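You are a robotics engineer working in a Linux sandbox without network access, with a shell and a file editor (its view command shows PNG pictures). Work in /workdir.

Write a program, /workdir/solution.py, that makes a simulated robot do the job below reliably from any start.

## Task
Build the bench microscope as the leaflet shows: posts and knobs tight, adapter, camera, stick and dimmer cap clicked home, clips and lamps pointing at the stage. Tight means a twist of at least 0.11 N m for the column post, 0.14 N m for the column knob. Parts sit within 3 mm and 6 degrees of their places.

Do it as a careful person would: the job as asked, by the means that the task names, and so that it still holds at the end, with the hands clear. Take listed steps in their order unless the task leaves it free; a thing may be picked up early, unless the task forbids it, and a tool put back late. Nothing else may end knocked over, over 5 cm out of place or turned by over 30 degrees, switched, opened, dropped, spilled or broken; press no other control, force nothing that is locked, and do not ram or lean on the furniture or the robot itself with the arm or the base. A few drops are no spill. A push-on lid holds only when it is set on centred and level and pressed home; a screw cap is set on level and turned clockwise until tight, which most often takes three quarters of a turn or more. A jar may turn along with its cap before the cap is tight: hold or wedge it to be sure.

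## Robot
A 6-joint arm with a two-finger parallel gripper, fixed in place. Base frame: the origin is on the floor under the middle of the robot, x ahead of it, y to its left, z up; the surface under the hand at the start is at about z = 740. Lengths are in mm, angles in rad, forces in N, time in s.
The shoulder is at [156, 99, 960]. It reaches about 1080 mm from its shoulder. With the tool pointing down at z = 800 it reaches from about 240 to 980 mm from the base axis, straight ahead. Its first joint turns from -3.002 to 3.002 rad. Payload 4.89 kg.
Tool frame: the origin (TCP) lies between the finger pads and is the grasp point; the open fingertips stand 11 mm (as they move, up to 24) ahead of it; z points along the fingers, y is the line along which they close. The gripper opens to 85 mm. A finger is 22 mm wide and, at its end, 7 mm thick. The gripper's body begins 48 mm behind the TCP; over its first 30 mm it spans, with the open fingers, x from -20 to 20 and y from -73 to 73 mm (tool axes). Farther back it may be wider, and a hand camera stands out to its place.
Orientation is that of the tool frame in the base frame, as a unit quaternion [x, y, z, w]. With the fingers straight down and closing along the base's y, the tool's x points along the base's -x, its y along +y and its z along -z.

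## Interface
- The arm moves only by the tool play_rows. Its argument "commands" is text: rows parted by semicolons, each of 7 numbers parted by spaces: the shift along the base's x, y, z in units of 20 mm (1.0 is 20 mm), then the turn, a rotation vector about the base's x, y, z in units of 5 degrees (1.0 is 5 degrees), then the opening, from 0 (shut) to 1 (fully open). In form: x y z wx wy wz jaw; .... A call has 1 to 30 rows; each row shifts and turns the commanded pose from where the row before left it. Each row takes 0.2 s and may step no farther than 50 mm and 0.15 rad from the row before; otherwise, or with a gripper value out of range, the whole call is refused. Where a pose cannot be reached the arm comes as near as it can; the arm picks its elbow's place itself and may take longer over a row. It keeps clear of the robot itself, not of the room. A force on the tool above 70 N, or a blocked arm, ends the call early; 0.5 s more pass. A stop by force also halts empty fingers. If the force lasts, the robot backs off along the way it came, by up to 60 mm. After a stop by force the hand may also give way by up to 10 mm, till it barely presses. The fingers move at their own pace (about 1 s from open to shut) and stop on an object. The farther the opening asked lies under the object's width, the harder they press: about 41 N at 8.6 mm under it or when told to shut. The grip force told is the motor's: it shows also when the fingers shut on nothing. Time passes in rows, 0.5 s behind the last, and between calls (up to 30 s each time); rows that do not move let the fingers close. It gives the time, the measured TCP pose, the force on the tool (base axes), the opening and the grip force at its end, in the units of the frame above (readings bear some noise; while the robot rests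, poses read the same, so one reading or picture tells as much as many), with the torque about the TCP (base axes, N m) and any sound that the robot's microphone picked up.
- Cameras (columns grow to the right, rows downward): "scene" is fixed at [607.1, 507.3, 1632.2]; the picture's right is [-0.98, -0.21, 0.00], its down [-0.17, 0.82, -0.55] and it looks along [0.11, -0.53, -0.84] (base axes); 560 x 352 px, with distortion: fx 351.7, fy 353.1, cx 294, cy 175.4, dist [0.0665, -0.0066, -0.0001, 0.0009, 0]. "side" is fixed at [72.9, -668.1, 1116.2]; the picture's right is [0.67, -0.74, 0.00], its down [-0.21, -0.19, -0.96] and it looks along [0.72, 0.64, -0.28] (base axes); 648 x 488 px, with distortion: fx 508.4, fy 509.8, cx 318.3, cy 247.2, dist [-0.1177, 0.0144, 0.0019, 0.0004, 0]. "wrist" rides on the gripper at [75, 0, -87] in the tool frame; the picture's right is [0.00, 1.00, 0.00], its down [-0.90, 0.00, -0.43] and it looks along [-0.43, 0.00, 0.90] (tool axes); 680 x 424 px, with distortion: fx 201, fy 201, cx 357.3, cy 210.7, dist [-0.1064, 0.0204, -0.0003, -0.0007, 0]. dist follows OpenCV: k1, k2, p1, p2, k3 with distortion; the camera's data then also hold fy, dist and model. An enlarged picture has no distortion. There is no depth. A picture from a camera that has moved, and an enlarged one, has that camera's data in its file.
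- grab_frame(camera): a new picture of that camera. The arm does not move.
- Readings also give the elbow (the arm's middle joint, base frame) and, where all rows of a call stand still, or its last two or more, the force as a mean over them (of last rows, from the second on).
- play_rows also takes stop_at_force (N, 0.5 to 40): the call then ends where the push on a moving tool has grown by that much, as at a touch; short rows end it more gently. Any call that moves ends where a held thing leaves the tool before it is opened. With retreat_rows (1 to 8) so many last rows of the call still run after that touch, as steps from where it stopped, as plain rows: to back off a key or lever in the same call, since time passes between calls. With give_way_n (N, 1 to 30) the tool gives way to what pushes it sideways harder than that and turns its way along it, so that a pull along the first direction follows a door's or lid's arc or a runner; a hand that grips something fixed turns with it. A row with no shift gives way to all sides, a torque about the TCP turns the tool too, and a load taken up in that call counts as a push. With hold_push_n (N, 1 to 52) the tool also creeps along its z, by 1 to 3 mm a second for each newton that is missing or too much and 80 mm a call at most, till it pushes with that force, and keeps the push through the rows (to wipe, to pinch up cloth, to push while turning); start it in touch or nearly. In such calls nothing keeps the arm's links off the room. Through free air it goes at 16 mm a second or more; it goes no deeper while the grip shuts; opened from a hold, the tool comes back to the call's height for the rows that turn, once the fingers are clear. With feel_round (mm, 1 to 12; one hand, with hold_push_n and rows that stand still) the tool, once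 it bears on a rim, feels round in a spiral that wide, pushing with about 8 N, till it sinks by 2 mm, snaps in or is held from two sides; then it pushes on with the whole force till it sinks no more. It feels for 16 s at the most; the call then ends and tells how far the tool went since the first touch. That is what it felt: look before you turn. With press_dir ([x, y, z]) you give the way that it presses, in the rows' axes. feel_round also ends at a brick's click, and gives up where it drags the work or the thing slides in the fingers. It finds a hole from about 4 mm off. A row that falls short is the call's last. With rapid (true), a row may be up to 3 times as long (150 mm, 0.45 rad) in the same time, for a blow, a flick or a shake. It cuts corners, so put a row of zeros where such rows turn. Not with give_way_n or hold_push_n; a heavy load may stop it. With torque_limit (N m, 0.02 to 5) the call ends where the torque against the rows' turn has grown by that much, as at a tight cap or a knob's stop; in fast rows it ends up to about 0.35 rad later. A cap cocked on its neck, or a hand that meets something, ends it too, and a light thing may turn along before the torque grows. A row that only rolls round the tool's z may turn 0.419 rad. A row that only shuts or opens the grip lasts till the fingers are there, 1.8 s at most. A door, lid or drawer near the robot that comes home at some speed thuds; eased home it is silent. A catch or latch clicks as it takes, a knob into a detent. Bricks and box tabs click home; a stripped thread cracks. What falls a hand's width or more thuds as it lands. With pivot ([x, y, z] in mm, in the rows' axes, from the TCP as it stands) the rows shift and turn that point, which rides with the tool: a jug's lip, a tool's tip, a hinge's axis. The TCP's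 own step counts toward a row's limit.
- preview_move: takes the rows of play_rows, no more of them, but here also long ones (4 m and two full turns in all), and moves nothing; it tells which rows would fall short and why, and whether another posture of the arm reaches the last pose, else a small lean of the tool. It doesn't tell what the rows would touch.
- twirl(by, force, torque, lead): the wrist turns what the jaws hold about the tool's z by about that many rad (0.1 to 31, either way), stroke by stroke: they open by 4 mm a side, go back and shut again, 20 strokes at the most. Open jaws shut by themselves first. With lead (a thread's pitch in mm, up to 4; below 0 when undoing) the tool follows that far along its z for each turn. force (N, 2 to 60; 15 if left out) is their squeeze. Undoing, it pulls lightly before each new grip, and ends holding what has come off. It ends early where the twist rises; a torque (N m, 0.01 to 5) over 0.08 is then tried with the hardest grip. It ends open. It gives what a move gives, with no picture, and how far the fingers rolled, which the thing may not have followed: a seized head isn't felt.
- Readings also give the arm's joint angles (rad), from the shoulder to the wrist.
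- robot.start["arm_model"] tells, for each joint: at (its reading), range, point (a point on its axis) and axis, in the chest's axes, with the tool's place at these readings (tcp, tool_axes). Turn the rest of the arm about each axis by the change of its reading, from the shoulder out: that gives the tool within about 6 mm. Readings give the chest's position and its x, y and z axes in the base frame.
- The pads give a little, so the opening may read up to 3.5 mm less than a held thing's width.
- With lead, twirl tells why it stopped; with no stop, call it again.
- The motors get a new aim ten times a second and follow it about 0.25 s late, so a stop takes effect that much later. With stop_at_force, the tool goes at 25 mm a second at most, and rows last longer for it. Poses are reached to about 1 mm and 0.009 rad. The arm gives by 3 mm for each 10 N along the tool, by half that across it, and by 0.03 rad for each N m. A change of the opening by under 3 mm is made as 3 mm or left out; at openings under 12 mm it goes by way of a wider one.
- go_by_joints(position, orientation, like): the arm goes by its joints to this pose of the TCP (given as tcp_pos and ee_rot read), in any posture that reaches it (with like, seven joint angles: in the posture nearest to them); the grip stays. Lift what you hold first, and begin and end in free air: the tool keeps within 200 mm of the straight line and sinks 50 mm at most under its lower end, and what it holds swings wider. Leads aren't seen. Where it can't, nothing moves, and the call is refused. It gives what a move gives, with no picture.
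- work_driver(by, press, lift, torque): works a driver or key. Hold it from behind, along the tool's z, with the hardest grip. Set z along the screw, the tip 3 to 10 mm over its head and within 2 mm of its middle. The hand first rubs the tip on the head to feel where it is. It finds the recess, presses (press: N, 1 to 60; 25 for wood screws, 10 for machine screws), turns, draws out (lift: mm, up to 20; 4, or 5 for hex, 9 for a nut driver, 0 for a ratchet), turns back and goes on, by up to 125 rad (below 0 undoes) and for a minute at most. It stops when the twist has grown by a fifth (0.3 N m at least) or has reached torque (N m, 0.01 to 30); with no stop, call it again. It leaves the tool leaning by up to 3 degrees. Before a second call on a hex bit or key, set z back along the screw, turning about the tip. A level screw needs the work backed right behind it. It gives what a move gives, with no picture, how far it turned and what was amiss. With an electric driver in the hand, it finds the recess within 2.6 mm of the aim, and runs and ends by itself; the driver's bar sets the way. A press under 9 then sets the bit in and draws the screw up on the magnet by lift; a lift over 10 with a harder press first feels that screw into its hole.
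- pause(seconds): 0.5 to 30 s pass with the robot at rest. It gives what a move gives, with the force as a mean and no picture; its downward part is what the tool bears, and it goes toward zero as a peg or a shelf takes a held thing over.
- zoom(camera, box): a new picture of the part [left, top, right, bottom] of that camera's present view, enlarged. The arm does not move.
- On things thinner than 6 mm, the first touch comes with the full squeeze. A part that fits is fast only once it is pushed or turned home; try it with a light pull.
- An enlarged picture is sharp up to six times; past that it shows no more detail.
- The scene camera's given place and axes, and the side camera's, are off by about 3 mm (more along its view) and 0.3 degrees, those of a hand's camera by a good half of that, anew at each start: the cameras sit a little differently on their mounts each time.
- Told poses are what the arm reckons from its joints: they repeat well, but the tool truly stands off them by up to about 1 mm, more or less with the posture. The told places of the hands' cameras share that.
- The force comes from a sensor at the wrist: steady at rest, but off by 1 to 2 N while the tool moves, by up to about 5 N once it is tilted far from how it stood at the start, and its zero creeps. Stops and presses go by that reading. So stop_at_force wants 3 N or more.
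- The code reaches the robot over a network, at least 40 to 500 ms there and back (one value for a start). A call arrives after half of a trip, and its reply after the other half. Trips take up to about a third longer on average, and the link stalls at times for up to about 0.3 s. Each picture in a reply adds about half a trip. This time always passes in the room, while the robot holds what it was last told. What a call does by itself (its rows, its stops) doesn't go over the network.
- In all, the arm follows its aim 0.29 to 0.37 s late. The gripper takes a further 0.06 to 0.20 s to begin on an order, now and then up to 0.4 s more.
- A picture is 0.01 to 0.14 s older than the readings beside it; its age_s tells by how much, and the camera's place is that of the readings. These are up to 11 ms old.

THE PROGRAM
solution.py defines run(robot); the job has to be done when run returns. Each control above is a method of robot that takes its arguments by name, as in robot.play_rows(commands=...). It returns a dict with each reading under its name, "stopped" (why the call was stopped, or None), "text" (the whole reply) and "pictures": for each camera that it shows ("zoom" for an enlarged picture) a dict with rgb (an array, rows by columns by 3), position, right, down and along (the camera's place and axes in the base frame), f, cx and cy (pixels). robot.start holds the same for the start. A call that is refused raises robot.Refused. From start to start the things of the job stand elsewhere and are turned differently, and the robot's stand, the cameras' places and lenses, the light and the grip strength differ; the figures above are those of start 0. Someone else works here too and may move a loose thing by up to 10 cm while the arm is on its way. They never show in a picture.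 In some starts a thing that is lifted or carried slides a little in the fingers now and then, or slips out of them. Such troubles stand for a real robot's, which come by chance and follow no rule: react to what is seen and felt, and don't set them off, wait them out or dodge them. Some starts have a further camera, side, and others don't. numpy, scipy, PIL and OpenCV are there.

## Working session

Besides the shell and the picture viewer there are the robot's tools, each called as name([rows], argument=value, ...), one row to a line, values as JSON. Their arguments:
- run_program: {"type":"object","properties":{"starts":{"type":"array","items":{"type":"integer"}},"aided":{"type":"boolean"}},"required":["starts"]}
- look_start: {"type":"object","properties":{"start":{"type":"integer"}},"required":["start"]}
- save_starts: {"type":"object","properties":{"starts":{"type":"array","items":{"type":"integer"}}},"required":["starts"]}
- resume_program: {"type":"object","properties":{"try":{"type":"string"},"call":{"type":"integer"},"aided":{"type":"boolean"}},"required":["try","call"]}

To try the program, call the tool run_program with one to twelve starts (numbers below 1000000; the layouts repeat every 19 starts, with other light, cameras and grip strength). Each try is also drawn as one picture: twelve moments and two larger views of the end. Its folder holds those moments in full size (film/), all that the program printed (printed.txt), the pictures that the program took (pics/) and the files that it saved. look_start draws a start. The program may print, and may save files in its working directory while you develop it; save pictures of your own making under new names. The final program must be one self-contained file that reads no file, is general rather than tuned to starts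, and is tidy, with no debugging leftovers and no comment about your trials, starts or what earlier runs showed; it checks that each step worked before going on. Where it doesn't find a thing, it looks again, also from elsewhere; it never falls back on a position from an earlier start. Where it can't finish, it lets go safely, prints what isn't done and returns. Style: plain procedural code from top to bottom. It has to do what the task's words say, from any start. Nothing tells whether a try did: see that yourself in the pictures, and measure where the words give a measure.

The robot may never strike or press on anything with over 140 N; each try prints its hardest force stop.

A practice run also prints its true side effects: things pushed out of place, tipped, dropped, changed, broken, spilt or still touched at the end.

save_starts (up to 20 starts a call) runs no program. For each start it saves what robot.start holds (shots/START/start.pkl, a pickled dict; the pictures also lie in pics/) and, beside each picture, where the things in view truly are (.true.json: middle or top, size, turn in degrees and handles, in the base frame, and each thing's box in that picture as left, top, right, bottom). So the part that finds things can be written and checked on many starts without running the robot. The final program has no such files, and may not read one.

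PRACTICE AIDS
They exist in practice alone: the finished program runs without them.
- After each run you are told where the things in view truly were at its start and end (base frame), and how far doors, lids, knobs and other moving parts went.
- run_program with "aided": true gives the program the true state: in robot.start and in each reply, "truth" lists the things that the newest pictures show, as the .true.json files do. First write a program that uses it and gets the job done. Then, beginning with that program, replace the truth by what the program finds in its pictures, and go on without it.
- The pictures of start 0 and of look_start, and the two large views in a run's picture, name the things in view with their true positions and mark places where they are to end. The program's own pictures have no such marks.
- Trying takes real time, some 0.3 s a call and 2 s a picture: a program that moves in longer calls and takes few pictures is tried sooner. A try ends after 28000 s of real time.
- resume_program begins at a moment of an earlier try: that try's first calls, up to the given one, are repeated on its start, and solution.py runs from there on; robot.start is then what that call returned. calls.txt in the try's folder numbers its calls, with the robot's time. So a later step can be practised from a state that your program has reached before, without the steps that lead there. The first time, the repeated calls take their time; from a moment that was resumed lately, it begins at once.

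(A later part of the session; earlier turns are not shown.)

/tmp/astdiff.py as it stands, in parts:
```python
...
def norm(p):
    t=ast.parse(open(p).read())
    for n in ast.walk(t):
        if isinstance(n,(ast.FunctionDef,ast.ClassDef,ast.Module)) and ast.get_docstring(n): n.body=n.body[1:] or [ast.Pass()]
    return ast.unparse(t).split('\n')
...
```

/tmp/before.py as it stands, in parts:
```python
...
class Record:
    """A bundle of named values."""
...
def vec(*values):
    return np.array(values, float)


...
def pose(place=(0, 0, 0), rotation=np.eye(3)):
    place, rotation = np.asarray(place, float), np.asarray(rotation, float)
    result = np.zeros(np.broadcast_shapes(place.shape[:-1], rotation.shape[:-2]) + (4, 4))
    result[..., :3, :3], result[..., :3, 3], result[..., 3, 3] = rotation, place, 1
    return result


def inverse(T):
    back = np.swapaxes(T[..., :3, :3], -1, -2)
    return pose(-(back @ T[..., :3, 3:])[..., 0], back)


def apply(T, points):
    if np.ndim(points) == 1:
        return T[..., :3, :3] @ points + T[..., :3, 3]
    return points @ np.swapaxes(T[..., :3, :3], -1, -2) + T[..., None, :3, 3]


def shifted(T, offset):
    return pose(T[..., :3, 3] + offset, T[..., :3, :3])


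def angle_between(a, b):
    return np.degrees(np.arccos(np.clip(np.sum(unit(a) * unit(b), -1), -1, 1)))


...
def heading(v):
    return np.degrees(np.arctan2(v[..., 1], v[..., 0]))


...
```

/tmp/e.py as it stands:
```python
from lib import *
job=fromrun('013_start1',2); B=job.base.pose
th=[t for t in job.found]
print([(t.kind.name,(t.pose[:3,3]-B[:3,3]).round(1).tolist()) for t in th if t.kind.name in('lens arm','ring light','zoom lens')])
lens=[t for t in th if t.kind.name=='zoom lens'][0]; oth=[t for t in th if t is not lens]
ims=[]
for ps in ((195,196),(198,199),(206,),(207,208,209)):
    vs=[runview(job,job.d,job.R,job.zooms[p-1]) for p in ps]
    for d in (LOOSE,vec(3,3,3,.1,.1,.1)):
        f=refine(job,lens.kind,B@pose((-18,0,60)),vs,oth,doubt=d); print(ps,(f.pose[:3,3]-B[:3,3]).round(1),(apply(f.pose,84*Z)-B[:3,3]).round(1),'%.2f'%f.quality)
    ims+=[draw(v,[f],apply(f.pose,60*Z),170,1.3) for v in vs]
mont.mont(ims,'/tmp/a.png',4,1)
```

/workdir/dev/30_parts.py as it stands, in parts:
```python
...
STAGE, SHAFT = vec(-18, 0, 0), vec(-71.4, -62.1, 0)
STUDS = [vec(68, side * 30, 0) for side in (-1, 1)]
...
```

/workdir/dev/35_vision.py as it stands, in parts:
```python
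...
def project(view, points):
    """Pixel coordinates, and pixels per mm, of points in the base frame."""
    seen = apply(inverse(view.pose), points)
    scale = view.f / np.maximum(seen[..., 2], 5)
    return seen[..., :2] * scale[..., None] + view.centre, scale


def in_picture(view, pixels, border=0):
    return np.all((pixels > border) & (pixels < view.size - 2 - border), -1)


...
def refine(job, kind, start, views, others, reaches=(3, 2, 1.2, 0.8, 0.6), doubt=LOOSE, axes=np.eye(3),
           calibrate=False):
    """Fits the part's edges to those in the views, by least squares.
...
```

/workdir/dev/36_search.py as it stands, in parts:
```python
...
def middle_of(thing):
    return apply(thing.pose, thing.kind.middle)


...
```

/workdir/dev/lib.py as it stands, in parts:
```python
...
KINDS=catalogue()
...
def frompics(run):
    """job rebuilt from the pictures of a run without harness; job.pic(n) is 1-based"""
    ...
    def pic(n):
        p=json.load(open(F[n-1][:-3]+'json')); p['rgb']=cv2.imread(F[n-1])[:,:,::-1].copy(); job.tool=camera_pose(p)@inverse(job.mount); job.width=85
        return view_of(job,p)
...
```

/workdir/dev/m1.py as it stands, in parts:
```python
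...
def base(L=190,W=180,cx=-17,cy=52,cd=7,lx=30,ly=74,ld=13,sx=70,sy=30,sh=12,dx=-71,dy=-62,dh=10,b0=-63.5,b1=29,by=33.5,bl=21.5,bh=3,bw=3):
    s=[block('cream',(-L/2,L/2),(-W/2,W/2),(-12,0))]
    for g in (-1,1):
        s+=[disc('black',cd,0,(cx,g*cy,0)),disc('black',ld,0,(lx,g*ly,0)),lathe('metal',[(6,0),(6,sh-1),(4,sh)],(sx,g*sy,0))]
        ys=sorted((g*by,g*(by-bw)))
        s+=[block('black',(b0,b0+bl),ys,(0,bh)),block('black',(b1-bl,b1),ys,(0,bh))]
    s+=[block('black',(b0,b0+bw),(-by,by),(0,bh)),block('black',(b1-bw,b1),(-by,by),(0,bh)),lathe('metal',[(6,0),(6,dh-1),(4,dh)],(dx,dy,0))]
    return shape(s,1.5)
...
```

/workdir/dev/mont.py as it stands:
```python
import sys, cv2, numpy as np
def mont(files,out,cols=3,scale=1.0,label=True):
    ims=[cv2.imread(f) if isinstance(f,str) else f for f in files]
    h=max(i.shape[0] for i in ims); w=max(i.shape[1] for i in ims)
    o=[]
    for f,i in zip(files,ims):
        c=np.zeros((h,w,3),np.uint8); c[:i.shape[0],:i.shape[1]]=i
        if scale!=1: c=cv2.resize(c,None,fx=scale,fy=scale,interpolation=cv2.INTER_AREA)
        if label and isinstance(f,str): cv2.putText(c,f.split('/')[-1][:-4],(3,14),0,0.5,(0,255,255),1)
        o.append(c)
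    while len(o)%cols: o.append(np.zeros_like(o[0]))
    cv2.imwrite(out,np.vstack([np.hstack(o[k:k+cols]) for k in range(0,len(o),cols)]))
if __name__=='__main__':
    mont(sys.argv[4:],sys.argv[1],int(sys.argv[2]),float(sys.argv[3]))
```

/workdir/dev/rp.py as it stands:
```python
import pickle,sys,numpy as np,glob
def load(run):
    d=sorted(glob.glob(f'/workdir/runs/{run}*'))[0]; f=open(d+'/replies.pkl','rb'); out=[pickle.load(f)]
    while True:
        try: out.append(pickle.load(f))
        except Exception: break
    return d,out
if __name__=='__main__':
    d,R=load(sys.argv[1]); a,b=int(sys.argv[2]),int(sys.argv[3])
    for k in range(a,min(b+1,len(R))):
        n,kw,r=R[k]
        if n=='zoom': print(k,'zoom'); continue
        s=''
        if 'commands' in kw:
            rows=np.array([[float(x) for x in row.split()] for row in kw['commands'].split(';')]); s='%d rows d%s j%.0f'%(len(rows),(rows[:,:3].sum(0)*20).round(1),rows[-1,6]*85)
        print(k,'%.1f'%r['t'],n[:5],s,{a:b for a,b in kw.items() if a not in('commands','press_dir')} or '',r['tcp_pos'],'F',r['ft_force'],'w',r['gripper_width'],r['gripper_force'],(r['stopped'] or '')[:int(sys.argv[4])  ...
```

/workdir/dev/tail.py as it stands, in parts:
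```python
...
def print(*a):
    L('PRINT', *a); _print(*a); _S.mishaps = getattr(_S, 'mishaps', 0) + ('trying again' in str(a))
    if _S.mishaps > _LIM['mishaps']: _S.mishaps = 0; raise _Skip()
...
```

```bash
cd /workdir/dev; cat 55_look.py; cat lib.py; cat e.py | head -60
```

```text
# ---------------------------------------------------------------- looking

VIEW_WAYS = np.vstack([turn(Z, np.arange(0, 360, 45)) @ turn(Y, 32) @ Z, turn(Y, -5) @ Z])


def picture(job, target, times):
    """An enlarged view, from the wrist camera, of what is around a point."""
    lens, size = job.lens, vec(*job.lens['rgb'].shape[1::-1])
    matrix = np.array([[lens['f'], 0, lens['cx']], [0, lens['fy'], lens['cy']], [0, 0, 1]])
    seen = apply(inverse(job.tool @ job.mount), target[None])
    pixel = cv2.projectPoints(seen, np.zeros(3), np.zeros(3), matrix, np.array(lens['dist'], float))[0].ravel()
    half = size / 2 / times
    pixel = pixel.clip(half, size - half)
    box = [int(v) for v in (*(pixel - half), *(pixel + half))]
    return view_of(job, job.robot.zoom(camera='wrist', box=box)['pictures']['zoom'])


def picture_of(job, target, radius):
    distance = np.linalg.norm(apply(job.tool, job.mount[:3, 3]) - target)
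    return picture(job, target, np.clip(distance / (radius + 12), 1.5, 5.5))


def view_pose(job, target, way, distance, yaw=0):
    """A free pose, within reach, from which the camera sees the target from about the given way; or None."""
    for back in range(0, 300, 30):
        eyes = target + np.outer(distance + np.arange(0, 200, 20), way) - back * unit(target * (1, 1, 0))
        rays = (target - eyes) @ turn(Z, yaw)
        ahead = np.degrees(np.arctan2(rays[:, 0], -rays[:, 2]))
        for pitch in (ahead - ahead.clip(2, 12), ahead + 6):
            rotations = turn(Z, yaw) @ turn(Y, -pitch) @ DOWN
            tools = pose(eyes - rotations @ job.mount[:3, 3], rotations)
            tools = tools[joints_for(job.arm, tools)[1]]
            tools = tools[lift_needed(job, tools, 85) < 0] if len(tools) else tools
            if len(tools):
                return tools[0]
    return None


def close_views(job, thing, count):
    """Pictures of a thing from nearby, from different sides on which little is in the way."""
    target, marks = middle_of(thing), apply(thing.pose, spread(thing.kind.skin[:, :3], 40))
    near = [other for other in job.things if other is not thing and np.linalg.norm(middle_of(other) - target) < 200]
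    tools = [view_pose(job, target, way, 165 + thing.kind.radius) for way in VIEW_WAYS]
    tools = np.array([tool for tool in tools if tool is not None]).reshape(-1, 4, 4)
    eyes, merit, views = apply(tools, job.mount[:3, 3]), np.ones(len(tools)), []
    for k, eye in enumerate(eyes):
        covered = [hidden(other.kind.solids, apply(inverse(other.pose), marks), apply(inverse(other.pose), eye))
                   for other in near]
        breadth = np.maximum(frontality(thing.kind, apply(inverse(thing.pose), eye)), 0).mean()
        merit[k] = (1.2 - np.mean(np.any(covered, 0))) * math.sqrt(breadth) * 600 / (100 + np.linalg.norm(eye - target))
    for _ in range(min(count, len(tools))):
        ways = np.linalg.norm(tools[:, :3, 3] - job.tool[:3, 3], axis=1)
        k = np.argmax(merit - ways / 2000 + job.random.uniform(0, 0.05, len(merit)))
        travel(job, tools[k])
        views.append(picture_of(job, target, 1.15 * thing.kind.radius))
        merit = merit * np.minimum(angle_between(eyes - target, eyes[k] - target) / 42, 1)
    return views


def guess_mat_colour(view):
    """The colour that is common in a picture, along with the table's colour as it goes with it."""
    pixels = np.log(view.image[::6, ::6].reshape(-1, 3) + 1.0)
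    trials = spread(pixels[pixels.min(1) > 4], 300)
    counts = []
    for wanted in (trials, np.minimum(trials + np.log(1.38 * vec(*COLOURS['table'][0][0])), math.log(256))):
        miss = pixels - wanted[:, None]
        counts.append(np.sum((np.ptp(miss, axis=2) < 0.07) & (np.abs(miss.mean(2)) < 0.15), 1))
    return np.exp(trials[np.argmax(np.minimum(*counts))])


def find_base(job, attempt):
    """Looks over the bench from high up, from one place after another, for the base plate."""
    for x, y in np.roll([(680, -40), (680, 220), (680, -300), (520, -40), (820, -40)], -attempt, 0):
        target = vec(x, y, job.table)
        tool = view_pose(job, target, turn(Y, -10) @ Z, 460)
        if tool is None:
            continue
        travel(job, tool)
        view = picture(job, target, 1.4)
        job.colours = colour_table(guess_mat_colour(view))
        base = search(job, job.kinds['base'], (target, 200, 260), [view], [])
        if base and base.belief > 0.25:
            base.pose = pose(middle_of(base) * (1, 1, 0) + (job.table + BASE_OVER_TABLE) * Z,
                             turn(Z, heading(base.pose[:3, 0])))
            return base
    raise Mishap('the base plate is nowhere to be seen')


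def calibrate(job, views):
    """Fits the base plate, whichever way round it is, and the camera's seat on the hand together."""
    fits = [refine(job, job.base.kind, job.base.pose @ pose(rotation=turn(Z, yaw)), views, [],
                   (8, 6, 4, 3, 2, 1.2, 0.8, 0.6), calibrate=True) for yaw in (0, 90, 180, 270)]
    fit = max(fits, key=lambda fit: fit.edges)
    if fit.edges < 0.5:
        raise Mishap('the base plate is not seen clearly')
    job.mount_error = job.mount_error @ fit.mount_change
    for view in views:
        view.pose = view.told @ job.mount_error
    job.base.pose = pose(fit.pose[:3, 3], turn(Z, heading(fit.pose[:3, 0])))
    job.table = job.base.pose[2, 3] - BASE_OVER_TABLE


def sweep(job):
    """Pictures of the whole bench, row by row."""
    views, offset = [], job.random.uniform(-30, 30, 3) * bool(job.views)
    for row, x in enumerate((-170, -80, 10, 100, 190)):
        for y in np.arange(-380 + 45 * (row % 2), 440, 180)[::(-1) ** row]:
            target = apply(job.base.pose, vec(x, y, -BASE_OVER_MAT) + offset)
            tool = view_pose(job, target, turn(Y, -8) @ Z, 315)
            if tool is not None:
                travel(job, tool)
                views.append(picture(job, target, 2.2))
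    return views


def learn_base(job, attempt):
    """Finds the base plate, learns the camera's seat from it and sweeps the bench around it."""
    job.base = find_base(job, attempt)
    views = []
    for yaw, lean in ((-100, 15), (0, 38), (0, -12), (100, 15)):
        tool = view_pose(job, job.base.pose[:3, 3], turn(Z, yaw) @ turn(Y, -lean) @ Z, 250 + 20 * attempt, yaw)
        if tool is not None:
            travel(job, tool)
            views.append(picture(job, job.base.pose[:3, 3], 2))
    calibrate(job, views)
    job.views = sweep(job)
    calibrate(job, views + job.views)
    job.map_middle, job.things = job.base.pose[:2, 3], [job.base]


def learn_mat(job, attempt):
    """Learns the colours from the mat under the base plate, and finds its edges, the cleaning kit and the leaflet."""
    around = apply(job.base.pose, grid(-BASE_OVER_MAT * Z, 130, 300, 8))
    spots = [project(view, around[in_sight(view, around, job.things)])[0].astype(int) for view in job.views]
    pixels = np.vstack([view.image[spot[:, 1], spot[:, 0]] for view, spot in zip(job.views, spots)])
    job.colours = colour_table(np.median(pixels, 0))
    starts = pose(grid(-BASE_OVER_MAT * Z, 30 + 30 * attempt, 30 + 60 * attempt, 30))
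    flat = vec(20, 20, 0.01, 0.01, 0.01, 3)
    fits = [refine(job, job.kinds['mat'], job.base.pose @ start, job.views, job.things, (20, 12, 8, 4, 2, 1), flat)
            for start in starts]
    mat = max(fits, key=lambda fit: fit.edges)
    if mat.edges < 0.25:
        raise Mishap('the mat is not seen clearly')
    beside = shifted(mat.pose, (BASE_OVER_MAT - BASE_OVER_TABLE) * Z)
    kit = refine(job, job.kinds['cleaning kit'], beside, job.views, [], (8, 5, 3, 2), vec(8, 8, 0.01, 0.01, 0.01, 1))
    job.slabs, job.fixtures = [mat, job.base], [job.base] + [kit] * int(kit.edges > 0.19)
    starts = beside @ pose(grid(vec(270, 70, 0), 40, 40, 20)[:, None], turn(Z, [-6, 0, 6])).reshape(-1, 4, 4)
    fits = [refine(job, job.kinds['leaflet'], start, job.views, [], (20, 12, 8, 4, 2, 1), 1.5 * flat)
            for start in starts]
    job.leaflet = max(fits, key=lambda fit: fit.edges).pose


def take_stock(job, first=None):
    """Finds all that lies loose in the sweep's pictures, beginning with one kind, and maps the rest.

    What is missing or doubtful after a first round is sought again, harder, with the other things known.
    """
    before, fixed = job.things, job.fixtures + [step.part for step in job.steps if step.done]
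    job.things, patch = list(fixed), (job.base.pose[:3, 3] + 45 * X, 235, 460)
    for effort in (1, 4):
        for kind in sorted(list(job.kinds.values())[4:], key=lambda kind: kind is not first):
            hints = [thing.pose for thing in before if thing.kind is kind]
            job.things = [thing for thing in job.things
                          if thing in fixed or thing.kind is not kind or thing.belief > 0.5]
            for _ in range(kind.count - len(things_of(job, kind.name))):
                fit = search(job, kind, patch, job.views, job.things, hints, effort)
                if fit is None or fit.belief < (0.2 if kind.grips else 0.35):
                    break
                job.things.append(fit)
                if kind.name == 'stage plate' and not things_of(job, 'stand'):
                    note_stand(job, fit)
        before = job.things
    if job.holders is None:
        job.holders = np.vstack([np.zeros((0, 3))] + [apply(foot_of(job, thing), thing.kind.holder.points)
                                                      for thing in job.things if thing.kind.holder and is_level(thing)])
    job.floor = clutter_heights(job, job.views)
    heap(job, job.floor, job.holders)


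def is_level(thing):
    return abs(thing.pose[2, 2]) > 0.995


def foot_of(job, thing):
    """The pose on the mat right under a thing."""
    return pose((*middle_of(thing)[:2], job.slabs[0].pose[2, 3]), turn(Z, heading(thing.pose[:3, 0])))


def note_stand(job, plate):
    """A stage plate that lies level above the mat hides its stand, which then counts as a fixture."""
    foot = foot_of(job, plate)
    if is_level(plate) and abs(middle_of(plate)[2] - foot[2, 3] - 12) < 3:
        job.things.append(Record(kind=job.kinds['stand'], pose=foot, belief=1))
        job.fixtures.append(job.things[-1])


def follow_base(job):
    """If the sweep's pictures show that the base plate has been moved, moves all that is built on it along."""
    built, old = [job.base] + [step.part for step in job.steps if step.done], job.base.pose
    stays = refine(job, job.base.kind, old, job.views, built[1:], (1, 0.8), vec(0.5, 0.5, 0.01, 0.01, 0.01, 0.3))
    if stays.edges > 0.45:
        return
    whole = kind_of([solid(body.stuff, apply(inverse(old) @ thing.pose, body.corners))
                     for thing in built for body in thing.kind.solids], 0)
    for view in job.views:
        prepare(view, [])
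    poses = pose(grid(old[:3, 3], 150, 150, 10)[:, None], turn(Z, np.arange(0, 360, 8))).reshape(-1, 4, 4)
    poses = distinct(whole, poses[np.argsort(-rate(job, whole, poses, job.views, 8))[:3000]], 25, 40)
    poses = climb(job, whole, poses, job.views, (6, 4, 3, 2, 1.5), vec(1, 1, 0, 0, 0, 1))[0][:4]
    fit = max((refine(job, job.base.kind, place, job.views, [], (4, 3, 2, 1.2, 0.8), vec(10, 10, 0.01, 0.01, 0.01, 10))
               for place in poses), key=lambda fit: fit.edges)
    if fit.edges > stays.edges + 0.1:
        for thing in built:
            thing.pose = fit.pose @ inverse(old) @ thing.pose


def survey(job, first):
    job.views, job.stale = sweep(job), False
    follow_base(job)
    take_stock(job, first)


def things_of(job, name):
    return [thing for thing in job.things if thing.kind.name == name]


def others_than(job, thing):
    return [other for other in job.things if other is not thing]


def squared_up(job, fit, views, others):
    """The fit of a part that seems to stand upright, made exactly so if the views agree."""
    if fit.kind.reversible and fit.pose[2, 2] < -0.5:
        fit.pose = fit.pose @ pose(2 * fit.kind.middle, turn(X, 180))
    if angle_between(fit.pose[:3, 2], Z) > 4:
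        return fit.pose
    place = nudged(fit.pose, 0, rotation_onto(fit.pose[:3, 2], Z), fit.kind.key.middle)
    upright = refine(job, fit.kind, place, views, others, (1.5, 1, 0.7, 0.5), vec(1, 1, 1, 0.01, 0.01, 2))
    return upright.pose if upright.edges > 0.9 * fit.edges else fit.pose


def inspect(job, thing, count=3):
    """Looks closely at a part and corrects its pose; tells whether it is there."""
    others = others_than(job, thing)
    for count in (count, 3):
        views = close_views(job, thing, count)
        fit = search(job, thing.kind, (apply(thing.pose, thing.kind.key.middle), 25, 25), views, others, [thing.pose])
        if fit is None or fit.belief < 0.22:
            return False
        moved = np.linalg.norm(middle_of(fit) - middle_of(thing))
        thing.pose, thing.belief = squared_up(job, fit, views, others), fit.belief
        if moved < 12 and fit.belief > 0.38:
            break
    return fit.belief > 0.3


def locate(job, step, wanted):
    """A part for the step, freshly seen: one fallen on the base plate, else the wanted one if it gave no trouble."""
    def preference(thing):
        trouble = sum(np.linalg.norm(failed[:3, 3] - middle_of(thing)) < thing.kind.radius + 20
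                      for failed in job.failures)
        on_base = ground(job, middle_of(thing)[None])[0] > job.base.pose[2, 3] - 1
        return engaged(job, step, thing.pose), 4 * on_base - trouble, thing is wanted, thing.belief

    for _ in range(4):
        if job.stale:
            survey(job, step.kind)
        used = [other.part for other in job.steps if other.done]
        loose = [thing for thing in job.things if thing.kind is step.kind and thing not in used]
        if loose:
            thing = max(loose, key=preference)
            if inspect(job, thing, 2 if engaged(job, step, thing.pose) else 3):
                return thing
            job.mirages.append(thing)
        job.stale = True
    return None


import pickle,sys,time,glob,os
for _f in sorted(glob.glob('/workdir/dev/[0-9][0-9]_*.py')): exec(compile(open(_f).read(),_f,'exec'))
import mont; DBG=0
def show(T): return '%s tilt %.1f yaw %.1f'%(T[:3,3].round(1),angle_between(T[:3,2],Z),heading(T[:3,0]))
KINDS=catalogue()
def mkjob():
    return Record(leaflet=pose(1e4*X),kinds=KINDS,mount_error=np.eye(4),random=np.random.default_rng(0),things=[],slabs=[],mirages=[],failures=[],step=None,steps=[],room=None,held=None,holders=None,arm=read_arm(pickle.load(open('/workdir/shots/0/start.pkl','rb'))),colours=np.ones((len(STUFFS),32768),np.float32))
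def lv(job,path):
    c=pickle.load(open(path,'rb')); job.tool=pose(c['tcp'],c['R']); job.width=c['w']; v=view_of(job,c); v.name=path; return v
def draw(v,things,centre=None,half=150,scale=2,gamma=0.7):
    im=cv2.resize(v.image[:,:,::-1],None,fx=scale,fy=scale,interpolation=cv2.INTER_CUBIC); im=(255*(im/255.)**gamma).astype(np.uint8)
    for t in things:
        uv=(project(v,apply(t.pose,outline(t.kind,apply(inverse(t.pose),v.pose[:3,3]),500)[:,:3]))[0]+0.5)*scale-0.5
        for a in uv:
            if abs(a).max()<5000: cv2.circle(im,(int(a[0]*16),int(a[1]*16)),9,(255,0,255),-1,cv2.LINE_AA,4)
    if centre is not None:
        c=(project(v,centre)[0]*scale).clip(-500,3000).astype(int)
        im=cv2.copyMakeBorder(im,1000,3000,1000,3000,0)[c[1]+1000-half:c[1]+1000+half,c[0]+1000-half:c[0]+1000+half].copy()
    return im
NAMES={'small monitor':'monitor','mount adapter':'adapter'}
def layout(i,which='lr'):
    job=mkjob(); job.base,job.mount_error=pickle.load(open('/workdir/dev/cal.pkl','rb'))[i]
    job.truth=pickle.load(open(f'/workdir/data/{i}/truth.pkl','rb'))[1]
    job.views=[lv(job,f'/workdir/data/{i}/{c}{k}.pkl') for k in range(8) for c in which]
    P=grid(job.base[:3,3]+vec(15,0,-18),140,330,8); P=P[np.abs(P[:,1]-job.base[1,3])>100]; px=[]
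    for v in job.views:
        uv=project(v,P[in_sight(v,P,[])])[0].astype(int); px.append(v.image[uv[:,1],uv[:,0]])
    job.mat=np.median(np.vstack(px),0); job.colours=colour_table(job.mat); job.base=Record(kind=KINDS['base'],pose=job.base); job.things=[job.base]; job.slabs=[Record(kind=KINDS['mat'],pose=job.base.pose@pose((15,0,-18))),job.base]; job.table=job.base.pose[2,3]-26; job.map_middle=job.base.pose[:2,3]
    return job
def versus(job,f):
    ts=[t for t in job.truth if NAMES.get(t['name'],t['name'])==f.kind.name]
    if not ts: return None
    c=apply(f.pose,f.kind.middle); t=min(ts,key=lambda t:np.linalg.norm(c-t['centre']))
    tl=angle_between(f.pose[:3,2],Z)
    return np.linalg.norm(c-t['centre']),abs(tl-t['tilt']) if f.kind.name!='spacer tube' else min(abs(tl-t['tilt']),abs(180-tl-t['tilt']))
def gt(i): return [Record(kind=KINDS[n],pose=T) for n,T in pickle.load(open(f'/workdir/data/{i}/gt.pkl','rb'))]
def crops(job,t,n=4,half=110,scale=1.6,things=None):
    c=apply(t.pose,t.kind.middle); vs=[v for v in job.views if in_picture(v,project(v,c)[0],10)]
    vs=sorted(vs,key=lambda v:-project(v,c)[1])[:n]
    ims=[draw(v,things or [t],c,half,half/t.kind.radius/project(v,c)[1]*0.8) for v in vs]
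    return ims+[np.zeros((2*half,2*half,3),np.uint8)]*(n-len(ims))
import rp
def runview(job,d,R,k):
    r=R[k][2]; p=dict(r['pictures']['zoom']); p['rgb']=cv2.imread(sorted(glob.glob(d+'/pics/*_zoom.png'),key=lambda f:int(f.split('/')[-1].split('_')[0]))[sum(x[0]=='zoom' for x in R[1:k])])[:,:,::-1].copy()
    j=k
    while R[j][0]=='zoom': j-=1
    r=R[j][2]; job.tool=pose(r['tcp_pos'],Rotation.from_quat(r['ee_rot']).as_matrix()); job.width=r['gripper_width']; v=view_of(job,p); v.k=k; return v
def fromrun(run,n=1):
    d,R=rp.load(run); job=mkjob(); s=pickle.load(open(f'{d}/stock{n}.pkl','rb')); job.mount_error=s['mount']; job.d,job.R=d,R
    job.slabs=[Record(kind=KINDS['mat'],pose=s['slabs'][0]),Record(kind=KINDS['base'],pose=s['slabs'][1])]; job.base=job.slabs[1]
    job.table=job.base.pose[2,3]-26; job.map_middle=job.base.pose[:2,3]; job.floor=s['floor'].astype(np.float32); job.steps=leaflet(KINDS)
    job.zooms=[k for k in range(1,len(R)) if R[k][0]=='zoom']
    job.views=[runview(job,d,R,k) for k in job.zooms[s['pics']-s.get('views',24):s['pics']]]
    job.found=[Record(kind=KINDS[a],pose=T,belief=b) for a,T,b in s['things'][1:] if a in KINDS]; job.things=[job.base]
    around = apply(job.base.pose, grid(-BASE_OVER_MAT * Z, 130, 300, 8))
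    pixels = [view.image[tuple(project(view, around[in_sight(view, around, job.things)])[0].astype(int).T[::-1])] for view in job.views]
    if pixels: job.mat=np.median(np.vstack(pixels), 0); job.colours = colour_table(job.mat)
    else: job.colours=pickle.load(open(sorted(glob.glob(d+'/state*.pkl'))[0],'rb'))['colours'].astype(np.float32)
    job.lens=R[0]['pictures']['wrist']; job.mount=inverse(pose(R[0]['tcp_pos'],Rotation.from_quat(R[0]['ee_rot']).as_matrix()))@camera_pose(job.lens); job.width=85
    job.kit=refine(job, job.kinds['cleaning kit'], shifted(job.slabs[0].pose,-8*Z), job.views, [], (8, 5, 3, 2), vec(8, 8, 0.01, 0.01, 0.01, 1)); job.kit.belief=1; job.fixtures=[job.base,job.kit]
    job.rel=lambda T:'(%.1f %.1f %.1f t%.1f y%.0f)'%(*(T[:3,3]-job.base.pose[:3,3]),angle_between(T[:3,2],Z),heading(T[:3,0]))
    job.leaflet=s.get('leaflet',job.leaflet)
    return job
def fitleaf(job):
    starts = shifted(job.slabs[0].pose,-8*Z) @ pose(grid(vec(270, 70, 0), 40, 40, 20)[:, None], turn(Z, [-6, 0, 6])).reshape(-1, 4, 4)
    f=max([refine(job, job.kinds['leaflet'], start, job.views, [], (20, 12, 8, 4, 2, 1), 1.5*vec(20, 20, 0.01, 0.01, 0.01, 3)) for start in starts],key=lambda f:f.edges); job.leaflet=f.pose; return f
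def heightpic(job,h,things=()):
    im=cv2.applyColorMap(((h-job.table).clip(0,100)/100)**0.6*255*1.0 if 0 else (((h-job.table).clip(0,100)/100)**0.6*255).astype(np.uint8),cv2.COLORMAP_TURBO)
    for t in things: im.reshape(-1,3)[map_cells(job,apply(t.pose,t.kind.points))]=255
    return im[::-1,::-1].copy()
def atstep(run,k):
    """job as at the beginning of step k, with helper job.pic(n)"""
    d,R=rp.load(run); job=mkjob(); s=pickle.load(open('%s/state%02d.pkl'%(d,k),'rb')); job.d,job.R=d,R
    job.things=[Record(kind=KINDS[n],pose=T,belief=b) for n,T,b in s['things']]; job.base=job.things[0]
    job.slabs=[Record(kind=KINDS['mat'],pose=s['slabs'][0]),job.base]; job.mount_error=s['mount']; job.floor=s['floor'].astype(np.float32); job.colours=s['colours'].astype(np.float32)
    job.table=job.base.pose[2,3]-26; job.map_middle=job.base.pose[:2,3]; job.steps=leaflet(KINDS); job.step=job.steps[k]
    job.kit=next((t for t in job.things if t.kind.name=='cleaning kit'),None); job.fixtures=[job.base,job.kit]; job.holders=s.get('holders',np.zeros((0,3)))
    for st,p in zip(job.steps,s['parts']):
        if p is not None: st.part,st.done,st.fast=job.things[p],True,True
    job.zooms=[j for j in range(1,len(R)) if R[j][0]=='zoom']; job.pic=lambda n: runview(job,d,R,job.zooms[n-1])
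    job.lens=R[0]['pictures']['wrist']; job.mount=inverse(pose(R[0]['tcp_pos'],Rotation.from_quat(R[0]['ee_rot']).as_matrix()))@camera_pose(job.lens); job.width=85
    job.rel=lambda T:'(%.1f %.1f %.1f t%.1f y%.0f)'%(*(T[:3,3]-job.base.pose[:3,3]),angle_between(T[:3,2],Z),heading(T[:3,0]))
    return job
import json
def frompics(run):
    """job rebuilt from the pictures of a run without harness; job.pic(n) is 1-based"""
    d=glob.glob('/workdir/runs/'+run)[0]; F=sorted(glob.glob(d+'/pics/*_zoom.png'),key=lambda f:int(f.split('/')[-1].split('_')[0]))
    st=pickle.load(open('/workdir/shots/0/start.pkl','rb')); job=begin(Record(start=st)); job.kinds=KINDS; job.steps=leaflet(KINDS); job.F=F
    def pic(n):
        p=json.load(open(F[n-1][:-3]+'json')); p['rgb']=cv2.imread(F[n-1])[:,:,::-1].copy(); job.tool=camera_pose(p)@inverse(job.mount); job.width=85
        return view_of(job,p)
    job.pic=pic; v=pic(1); job.colours=colour_table(guess_mat_colour(v))
    base=search(job,KINDS['base'],(vec(680,-40,740),200,260),[v],[]); base.pose=pose(middle_of(base)*(1,1,0)+766*Z,turn(Z,heading(base.pose[:3,0]))); job.base=base
    vs=[pic(n) for n in range(2,6)]; calibrate(job,vs); job.fs=[json.load(open(f[:-3]+'json'))['f'] for f in F]
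    job.sweeps=[]; k=0
    while k<len(F):
        j=k
        while j<len(F) and abs(job.fs[j]-job.fs[8])<15: j+=1
        if j-k>15: job.sweeps.append(range(k+1,j+1))
        k=max(j,k+1)
    job.views=[pic(n) for n in job.sweeps[0]]; calibrate(job,vs+job.views); job.map_middle,job.things=job.base.pose[:2,3],[job.base]; learn_mat(job,0)
    return job
from lib import *
for d in ('042_start139','042_start147'):
    job=frompics(d); B=job.base.pose; t=Record(kind=KINDS['dimmer cap'],pose=B@pose(SHAFT))
    views=[job.pic(n) for n in range(34,56)]
    vs=[v for v in views if v.f>700 and np.linalg.norm(project(v,middle_of(t))[0]-v.size/2)<150]
    f=refine(job,t.kind,t.pose,vs,[job.base]); print(d,len(vs),[v.pose[:3,3].round(0) for v in vs],(inverse(t.pose)@f.pose)[:3,3].round(1),'tilt %.1f e%.2f'%(angle_between(f.pose[:3,2],Z),f.edges))
```

```bash
cd /workdir/runs; for r in 036_start98 036_start101 037_start110 037_start115; do echo "#### $r"; awk '/== STEP 10 /{p=1} p' $r/log.txt | grep -E 'STEP|inspect|support|sighted|sink|PRINT' | sed -E 's/^ *[0-9]+ c[0-9]+ p[0-9]+ //; s/cpu.*//' | awk '/STEP 4[0-9]|STEP 5[0-9]/{exit} {print}' | cut -c1-110; done; ls -d 03[5-8]_*
```

```text
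#### 036_start98
== STEP 10 lens arm 
inspect True 0.65 (137.2 165.1 -18.1 t0 y0) moved 0.2 
sighted e0.92 s0.11 [-0.   0.5  0. ]
sink True off [0.1 0.4 0.3] F [ 1.  -0.6  0.9]
inspect True 0.72 (68.7 1.2 74.9 t5 y0) moved 3.7 misfit 0.0 0.9 5.1 0.2
== STEP 11 column knob 
inspect True 0.72 (0.4 258.2 -17.7 t0 y18) moved 0.4 
sighted e0.89 s0.22 [0.2 0.3 0. ]
sink True off [0.5 0.1 3.2] F [ 1.3 -0.2  1.3]
inspect True 0.74 (68.7 -29.1 94.5 t0 y-30) moved 1.2 misfit 0.0 0.5 0.0 0.0
== STEP 12 column knob 
inspect True 0.69 (-0.8 345.2 -18.0 t0 y6) moved 0.3 
sighted e0.89 s0.18 [0.3 0.4 0. ]
sink True off [ 0.7 -0.1  3.2] F [ 2.1 -0.7 -1.4]
inspect True 0.74 (68.7 31.0 97.4 t0 y-32) moved 3.6 misfit 0.0 3.4 0.0 0.0
sink True off [ 0.  -0.2  3.6] F [ 1.4 -0.9  0.9]
inspect True 0.76 (68.6 31.0 94.5 t0 y-1) moved 0.5 misfit 0.0 0.5 0.0 0.0
== STEP 13 ring light 
support True 0.66 (68.3 0.5 73.3 t0 y-0) moved 3.1 
inspect True 0.73 (35.4 -147.5 -17.9 t0 y1) moved 0.6 
sighted e0.56 s0.38 [-0.1  0.   0. ]
sink True off [ 0.8  0.2 -0.4] F [ 1.1 -1.1  1.6]
inspect True 0.83 (-17.4 1.9 72.6 t0 y89) moved 1.0 misfit 0.0 -0.7 0.0 0.0
== STEP 14 zoom lens 
inspect True 0.65 (198.9 -156.6 -25.9 t0 y-3) moved 0.4 
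sighted e0.85 s0.77 [ 0.1 -0.   0. ]
sink True off [-0.3 -0.5  1.2] F [-0.1 -1.1  6.2]
inspect True 0.74 (-17.5 2.0 59.8 t0 y-2) moved 0.3 misfit 0.0 0.1 0.0 0.0
== STEP 15 adapter 
inspect True 0.65 (35.5 -304.6 -17.5 t0 y-0) moved 0.6 
PRINT adapter: the fingers did not close on the adapter; trying again
support True 0.64 (-17.7 2.1 60.2 t0 y0) moved 0.5 
inspect True 0.70 (86.0 -251.1 -17.8 t0 y10) moved 0.3 
sighted e0.71 s0.48 [ 0.3 -0.3 -0. ]
sink True off [ 0.6 -0.8  1.6] F [ 4.4 -2.6  8.7]
inspect True 0.81 (-18.0 2.0 141.2 t2 y165) moved 4.1 misfit 0.0 4.1 2.3 0.0
inspect True 0.73 (-17.6 2.2 136.5 t0 y-135) moved 4.7 misfit 0.0 -0.6 0.0 0.0
== STEP 16 camera 
inspect True 0.64 (-123.5 -141.4 -18.3 t0 y53) moved 1.2 
sighted e0.78 s0.27 [-0.1 -0.6  0. ]
sink True off [ 0.4 -0.2  1.1] F [-0.2 -2.1  7.5]
inspect True 0.74 (-17.5 3.0 152.5 t0 y-180) moved 1.6 misfit 0.0 1.4 0.0 0.4
inspect True 0.75 (-17.0 1.8 150.2 t1 y-180) moved 2.7 misfit 0.0 -1.0 1.4 0.2
== STEP 17 monitor 
support True 0.59 (69.1 0.9 73.6 t0 y-0) moved 0.9 
inspect True 0.59 (127.5 -159.7 -18.5 t0 y0) moved 0.2 
sighted e0.56 s0.22 [ 0.1 -0.  -0. ]
sink True off [-0.3 -0.1 -0.3] F [ 1.4 -1.8 -0.2]
inspect True 0.61 (43.3 60.6 93.3 t0 y-1) moved 1.6 misfit 0.0 -0.4 0.0 -0.2
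== STEP 18 stick 
support True 0.67 (-17.5 2.8 150.2 t2 y-180) moved 1.2 
inspect True 0.56 (-94.1 -304.6 -17.9 t0 y0) moved 1.0 
sighted e0.87 s0.82 [ 1.2 -0.1  0. ]
sink True off [-0.  -0.1  2.2] F [ 0.5 -1.8  7.3]
inspect True 0.69 (-18.9 3.0 188.0 t0 y1) moved 2.7 misfit 0.0 2.7 0.0 0.3
inspect True 0.65 (-18.6 2.2 186.9 t0 y-178) moved 1.4 misfit 0.0 1.6 0.0 1.7
#### 036_start101
== STEP 10 lens arm 
inspect True 0.67 (137.1 164.9 -18.0 t0 y-0) moved 0.1 
sighted e0.82 s0.11 [0.1 0.8 0. ]
sink True off [ 0.1 -0.2  0.1] F [-0.8 -0.4 -1.4]
inspect True 0.70 (69.1 1.2 74.8 t5 y0) moved 3.3 misfit 0.0 0.8 4.7 0.4
== STEP 11 column knob 
inspect True 0.72 (0.3 258.1 -17.6 t0 y-11) moved 0.7 
sighted e0.86 s0.20 [0.5 0.7 0. ]
sink True off [0.4 0.  3.4] F [ 1.  -1.2 -0.6]
inspect True 0.78 (68.8 -28.6 94.8 t0 y-77) moved 1.9 misfit 0.0 0.8 0.0 0.0
== STEP 12 column knob 
inspect True 0.66 (86.9 360.4 -25.7 t0 y-17) moved 0.8 
sighted e0.83 s0.19 [ 0.1  0.6 -0. ]
sink True off [0.  0.3 3.6] F [ 0.4 -1.3 -2.1]
inspect True 0.75 (68.5 31.5 94.7 t0 y-167) moved 1.7 misfit 0.0 0.7 0.0 0.0
== STEP 13 ring light 
support True 0.64 (68.1 0.9 72.8 t0 y-0) moved 2.1 
inspect True 0.71 (184.5 -99.0 -20.9 t13 y-1) moved 1.0 
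sighted e0.64 s0.22 [ 0.1 -0.1 -0. ]
sink True off [-0.4  0.3 -0.1] F [-0.2 -1.1  3.1]
inspect True 0.84 (-17.9 2.4 72.7 t0 y89) moved 1.1 misfit 0.0 -0.1 0.0 0.0
== STEP 14 zoom lens 
inspect True 0.65 (27.2 -168.9 -17.7 t0 y0) moved 0.3 
sighted e0.82 s0.80 [0.1 0.1 0. ]
sink True off [ 0.2 -1.   0.5] F [-0.5 -1.3  4.4]
inspect True 0.76 (-16.8 2.6 60.1 t0 y17) moved 1.6 misfit 0.0 0.4 0.0 0.0
== STEP 15 adapter 
inspect True 0.68 (-21.6 -276.8 -17.7 t0 y5) moved 0.4 
sighted e0.76 s0.50 [ 0.1 -0.2 -0. ]
sink True off [-0.4 -0.3 -1.8] F [ 1.1 -2.4  6.2]
inspect True 0.80 (-17.3 3.6 136.5 t0 y-5) moved 1.3 misfit 0.0 -0.6 0.0 0.0
== STEP 16 camera 
inspect True 0.55 (-149.0 -130.6 -13.4 t49 y-162) moved 1.2 
sighted e0.00 s0.00 [0. 0. 0.]
sink True off [-0.3 -0.3  0.5] F [-0.6 -0.9  6.8]
inspect True 0.75 (-17.4 4.0 151.8 t0 y-0) moved 0.9 misfit 0.0 0.8 0.0 -0.2
inspect True 0.81 (-16.9 3.3 150.8 t1 y-0) moved 1.2 misfit 0.0 -0.2 1.2 -0.1
== STEP 17 monitor 
support True 0.58 (68.5 1.2 73.2 t0 y-1) moved 0.9 
inspect True 0.60 (127.9 -159.7 -18.9 t0 y-0) moved 0.8 
sighted e0.64 s0.22 [ 0.3 -0.4  0. ]
sink True off [-0.7 -0.  -0.2] F [-1.2  0.7  1. ]
inspect True 0.66 (44.8 60.4 92.6 t4 y-0) moved 2.3 misfit 0.0 -0.5 3.9 0.3
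== STEP 18 stick 
support True 0.78 (-16.9 2.8 150.6 t2 y-0) moved 0.6 
inspect True 0.57 (-94.3 -304.7 -18.0 t0 y-0) moved 1.1 
sighted e0.91 s0.82 [0.4 0.6 0. ]
sink True off [-0.3 -0.4  1. ] F [-0.6 -2.   5.7]
inspect True 0.66 (-18.5 3.5 186.5 t0 y0) moved 1.2 misfit 0.0 0.7 0.0 0.3
#### 037_start110
== STEP 10 lens arm 
inspect True 0.68 (137.1 165.1 -17.9 t0 y-0) moved 0.2 
sighted e0.86 s0.10 [0.1 0.7 0. ]
sink True off [ 0.2 -0.1  0.3] F [ 0.3 -0.5 -2.1]
inspect True 0.71 (69.2 1.5 75.2 t6 y0) moved 4.0 misfit 0.0 1.2 5.6 0.2
== STEP 11 column knob 
inspect True 0.72 (-57.6 244.3 -17.6 t0 y8) moved 0.3 
sighted e0.82 s0.22 [0.2 0.7 0. ]
sink True off [ 0.9 -0.3  3.6] F [ 1.3 -0.5 -1. ]
inspect True 0.79 (69.0 -28.9 94.7 t0 y-16) moved 1.6 misfit 0.0 0.7 0.0 0.0
== STEP 12 column knob 
inspect True 0.74 (0.5 318.3 -17.6 t0 y30) moved 0.3 
sighted e0.82 s0.15 [0.4 0.6 0. ]
sink True off [ 0.6 -0.3  3.8] F [ 2.1  1.4 -2.6]
inspect True 0.79 (68.6 31.2 97.7 t0 y37) moved 3.9 misfit 0.0 3.7 0.0 0.0
sink True off [-0.1 -1.   3.9] F [ 1.6 -0.9 -1.4]
inspect True 0.77 (68.5 31.3 94.8 t0 y-2) moved 0.8 misfit 0.0 0.8 0.0 0.0
== STEP 13 ring light 
support True 0.67 (68.4 0.7 73.0 t0 y-0) moved 2.8 
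inspect True 0.75 (203.3 -253.6 -25.7 t0 y-119) moved 0.5 
sighted e0.59 s0.39 [0.1 0.2 0. ]
sink True off [ 0.4 -0.6  0.2] F [1.7 0.6 0.7]
inspect True 0.82 (-17.5 1.7 72.7 t0 y62) moved 0.9 misfit 0.0 -0.4 0.0 0.0
== STEP 14 zoom lens 
inspect True 0.65 (189.3 -56.7 -5.4 t90 y90) moved 0.4 
inspect True 0.69 (72.6 -197.3 -2.4 t83 y-45) moved 0.8 
sighted e0.97 s0.33 [0.3 0.1 0. ]
sink True off [ 0.4 -0.5  1.5] F [ 0.7 -2.7 -1.4]
inspect True 0.77 (-17.7 2.4 60.3 t0 y120) moved 1.0 misfit 0.0 0.6 0.0 0.0
== STEP 15 adapter 
inspect True 0.73 (5.3 -303.6 -17.6 t0 y-9) moved 0.4 
sighted e0.73 s0.52 [-0.1  0.1 -0. ]
sink True off [-0.5 -0.2 -1.3] F [ 0.2 -0.7  4.2]
inspect True 0.76 (-18.4 3.2 136.6 t0 y-79) moved 1.2 misfit 0.0 -0.7 0.0 0.0
== STEP 16 camera 
inspect True 0.65 (-74.6 -149.5 -17.9 t0 y180) moved 0.7 
sighted e0.00 s0.00 [0. 0. 0.]
sink True off [-0.3 -0.  -0.4] F [ 1.3 -1.4  3. ]
inspect True 0.78 (-18.4 3.8 151.0 t1 y0) moved 0.6 misfit 0.0 -0.2 1.4 0.0
== STEP 17 monitor 
support True 0.56 (68.4 1.2 73.6 t0 y-0) moved 0.9 
inspect True 0.63 (127.2 -159.8 -18.2 t0 y0) moved 0.5 
sighted e0.64 s0.25 [ 0.2 -0.1 -0. ]
sink True off [-0.4 -0.3  0. ] F [ 1.7 -0.4 -0.2]
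inspect True 0.63 (45.1 60.8 93.5 t2 y-0) moved 1.0 misfit 0.0 -0.2 2.4 0.2
== STEP 18 stick 
support True 0.79 (-18.3 3.5 150.9 t2 y0) moved 0.4 
inspect True 0.56 (-94.3 -304.7 -17.9 t0 y0) moved 0.6 
sighted e0.88 s0.83 [0.4 0.2 0. ]
sink True off [-0.6 -0.5  0.9] F [2.5 0.  0.7]
inspect True 0.68 (-20.2 4.0 187.0 t0 y-0) moved 1.3 misfit 0.0 0.9 0.0 -0.3
#### 037_start115
== STEP 10 lens arm 
inspect True 0.64 (137.3 164.8 -18.1 t0 y-0) moved 0.2 
sighted e0.95 s0.12 [ 0.1 -0.2  0. ]
sink True off [-0.1  0.1  0.3] F [-0.9  0.   0.6]
inspect True 0.71 (69.1 -0.4 74.7 t5 y-0) moved 3.7 misfit 0.0 0.7 4.9 -0.0
== STEP 11 column knob 
inspect True 0.71 (-18.5 242.0 -17.9 t0 y-15) moved 0.5 
sighted e0.84 s0.20 [ 0.2 -0.2  0. ]
sink True off [ 0.6 -0.   3.2] F [ 1.3 -0.5 -1.7]
inspect True 0.69 (68.7 -30.4 94.4 t0 y-45) moved 0.9 misfit 0.0 0.4 0.0 0.0
== STEP 12 column knob 
inspect True 0.68 (-17.5 331.0 -18.1 t0 y25) moved 0.3 
sighted e0.88 s0.19 [ 0.2 -0.1  0. ]
sink True off [0.7 0.1 3.2] F [ 2.1 -0.6 -2. ]
inspect True 0.78 (68.6 29.9 97.3 t0 y2) moved 3.3 misfit 0.0 3.3 0.0 0.0
sink True off [0.1 0.5 3.4] F [ 0.2 -0.3  0.9]
inspect True 0.74 (68.7 29.9 94.4 t0 y14) moved 0.4 misfit 0.0 0.4 0.0 0.0
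== STEP 13 ring light 
support True 0.67 (68.3 -1.1 73.0 t0 y-0) moved 2.7 
inspect True 0.71 (63.3 -157.8 -18.0 t0 y-13) moved 0.4 
sighted e0.58 s0.41 [-0.2  0.2 -0. ]
sink True off [ 0.5 -0.2 -0.3] F [ 0.4 -0.6  2.1]
inspect True 0.80 (-17.5 -0.4 72.3 t0 y13) moved 0.8 misfit 0.0 -0.7 0.0 0.0
== STEP 14 zoom lens 
inspect True 0.61 (-55.7 -145.7 -17.9 t0 y-1) moved 0.3 
sighted e0.80 s0.81 [ 0.1 -0.2  0. ]
sink True off [-0.2 -0.6  0.8] F [-0.2 -0.6  4.4]
inspect True 0.70 (-18.0 -1.3 60.0 t0 y24) moved 1.1 misfit 0.0 0.6 0.0 0.0
== STEP 15 adapter 
inspect True 0.65 (-28.6 -280.8 -17.7 t0 y-3) moved 0.4 
sighted e0.70 s0.50 [ 0.2 -0.1 -0. ]
sink True off [-0.2 -0.8 -1.6] F [ 0.2 -0.1  6.7]
inspect True 0.74 (-18.3 -2.0 136.5 t0 y-138) moved 0.9 misfit 0.0 -0.4 0.0 0.0
== STEP 16 camera 
inspect True 0.64 (-124.4 -161.6 -18.2 t0 y-171) moved 1.1 
sighted e0.57 s0.28 [-0. -0. -0.]
sink True off [ 0.1 -0.  -0.5] F [-1.  -0.9  6.2]
inspect True 0.72 (-18.3 -2.3 150.7 t1 y180) moved 0.8 misfit 0.0 -0.4 1.4 -0.1
== STEP 17 monitor 
support True 0.57 (68.5 -0.7 73.7 t0 y0) moved 0.7 
inspect True 0.56 (127.3 -159.8 -18.4 t0 y0) moved 0.3 
sighted e0.73 s0.16 [ 0.3 -0.3  0. ]
sink True off [-0.1 -0.  -0.6] F [-0.2 -0.4  0.1]
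inspect True 0.62 (44.7 58.8 93.4 t5 y-0) moved 2.3 misfit 0.0 -0.3 4.5 -0.2
sink True off [-0.3 -0.1 -0.3] F [-0.1 -0.4  3. ]
inspect True 0.58 (41.7 58.8 93.1 t0 y0) moved 2.6 misfit 0.1 -0.6 0.0 -0.1
== STEP 18 stick 
support True 0.71 (-18.1 -1.6 150.5 t2 y180) moved 0.8 
inspect True 0.55 (-94.1 -304.7 -18.1 t0 y-180) moved 1.2 
sighted e0.92 s0.84 [-0.2 -1.   0. ]
sink True off [-0.1 -0.2  1.2] F [-0.4 -0.5  5.3]
inspect True 0.70 (-19.7 -1.9 186.6 t0 y180) moved 1.1 misfit 0.0 0.9 0.0 0.1
035_start88
035_start89
035_start90
035_start91
035_start92
035_start93
035_start94
035_start95
035_start96
035_start97
036_start100
036_start101
036_start102
036_start103
036_start104
036_start105
036_start106
036_start107
036_start98
036_start99
037_start108
037_start109
037_start110
037_start111
037_start112
037_start113
037_start114
037_start115
037_start116
037_start117
038_start118
038_start119
038_start120
038_start121
038_start122
038_start123
038_start124
038_start125
038_start126
038_start127
```

```bash
cd /workdir/dev; export OMP_NUM_THREADS=1 OPENBLAS_NUM_THREADS=1
cat > t13.py <<'E'
"""as t12, but the base and the knobs are fitted in the same last pictures"""
from lib import *
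for d in sys.argv[1:]:
    job=frompics(d); N=len(job.F); B=job.base.pose
    nominal={'lens arm':(68,0,74),'ring light':(-18,0,74),'zoom lens':(-18,0,61),'adapter':(-18,0,138),'camera':(-18,0,152.6),'stick':(-18,0,187.8),'dimmer cap':tuple(SHAFT),'stage plate':tuple(STAGE)}
    T={n:Record(kind=KINDS[n],pose=B@pose(p)) for n,p in nominal.items()}
    for k,at in enumerate(STUDS):
        T['knob%d'%k]=Record(kind=KINDS['column knob'],pose=B@pose(at+94*Z)); T['tube%d'%k]=Record(kind=KINDS['spacer tube'],pose=B@pose(at))
    views=[job.pic(n) for n in range(N-17,N+1)]
    b=refine(job,job.base.kind,B,views,list(T.values()),(2,1.5,1,0.7),vec(1,1,1,0.02,0.02,0.5))
    out=['base %s y%.2f e%.2f'%((inverse(B)@b.pose)[:3,3].round(1),heading((inverse(B)@b.pose)[:3,0]),b.edges)]
    for n in ('dimmer cap','knob0','knob1','lens arm','ring light','adapter','camera','stick'):
        t=T[n]; vs=[v for v in views if in_picture(v,project(v,middle_of(t))[0],30)]
        vs=sorted(vs,key=lambda v:-project(v,middle_of(t))[1])[:10]
        others=[o for o in T.values() if o is not t]+[job.base]
        f=max((refine(job,t.kind,shifted(t.pose,vec(x,y,0)),vs,others) for x in(-2,0,2) for y in(-2,0,2)),key=lambda f:f.edges)
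        off=apply(inverse(b.pose),middle_of(f))-apply(inverse(B),middle_of(t)); t.pose=f.pose
        out.append('%s %s |%.1f| t%.1f e%.2f'%(n.split()[-1],off.round(1),np.linalg.norm(off),angle_between(f.pose[:3,2],Z),f.edges))
    print(d[-3:],'\n   '.join(out),flush=True)
E
(timeout 500 python t13.py 042_start140 042_start138 > /tmp/a.txt 2>&1 &) ; timeout 500 python t13.py 042_start141 042_start144; sleep 5; cat /tmp/a.txt
```

```text
141 base [0.6 0.1 0.1] y0.05 e0.65
   cap [-0.7 -0.1 -0.8] |1.0| t3.6 e0.84
   knob0 [ 0.1 -0.3 -0. ] |0.4| t1.1 e0.69
   knob1 [ 0.1 -0.1 -0.2] |0.2| t0.6 e0.54
   arm [-0.  -0.9 -0.7] |1.1| t1.3 e0.49
   light [ 0.4 -1.5 -1.9] |2.4| t2.1 e0.63
   adapter [ 0.6 -1.1  0.5] |1.4| t1.9 e0.85
   camera [-0.9 -1.7 -1.9] |2.7| t1.2 e0.81
   stick [-2.7 -1.7 -1.6] |3.5| t1.9 e0.62
144 base [ 0.5 -0.2  0.2] y-0.08 e0.65
   cap [-0.3 -0.1  0.5] |0.6| t1.2 e0.84
   knob0 [ 0.1 -0.2  0.1] |0.2| t0.8 e0.71
   knob1 [0.1 0.3 0.3] |0.4| t0.9 e0.56
   arm [-0.1 -0.7 -0.7] |1.0| t1.4 e0.51
   light [-0.4 -1.1 -1.7] |2.1| t2.2 e0.65
   adapter [-1.8 -1.6 -1.2] |2.7| t0.8 e0.81
   camera [-2.2 -1.7 -1.4] |3.1| t1.4 e0.79
   stick [-2.9 -1.6 -0.7] |3.4| t2.7 e0.67
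140 base [0.4 0.5 0.2] y0.07 e0.67
   cap [-0.6 -0.  -0.2] |0.6| t0.7 e0.86
   knob0 [ 0.2 -0.   0.2] |0.3| t0.4 e0.75
   knob1 [-0.8  0.5 -1.3] |1.6| t2.0 e0.51
   arm [ 0.2  0.8 -0.9] |1.2| t1.6 e0.54
   light [ 0.7  2.1 -2.1] |3.1| t2.2 e0.71
   adapter [-1.1  2.7 -1.6] |3.4| t1.0 e0.82
   camera [-1.5  2.6 -1.6] |3.4| t1.4 e0.79
   stick [-3.   2.7 -1.3] |4.2| t0.6 e0.69
138 base [ 0.4  0.1 -0. ] y-0.07 e0.67
   cap [-0.6 -0.1 -0.1] |0.6| t0.3 e0.84
   knob0 [ 0.3 -0.2  0.4] |0.5| t0.5 e0.76
   knob1 [ 0.2 -0.1  0.4] |0.5| t0.8 e0.53
   arm [ 0.2 -0.2 -0.8] |0.9| t1.4 e0.53
   light [ 0.6 -0.5 -1.7] |1.9| t2.0 e0.71
   adapter [-0.2 -0.3 -1.1] |1.2| t0.7 e0.86
   camera [-0.9 -0.3 -1.3] |1.6| t1.3 e0.81
   stick [-2.6  0.  -1.4] |3.0| t1.4 e0.65
```

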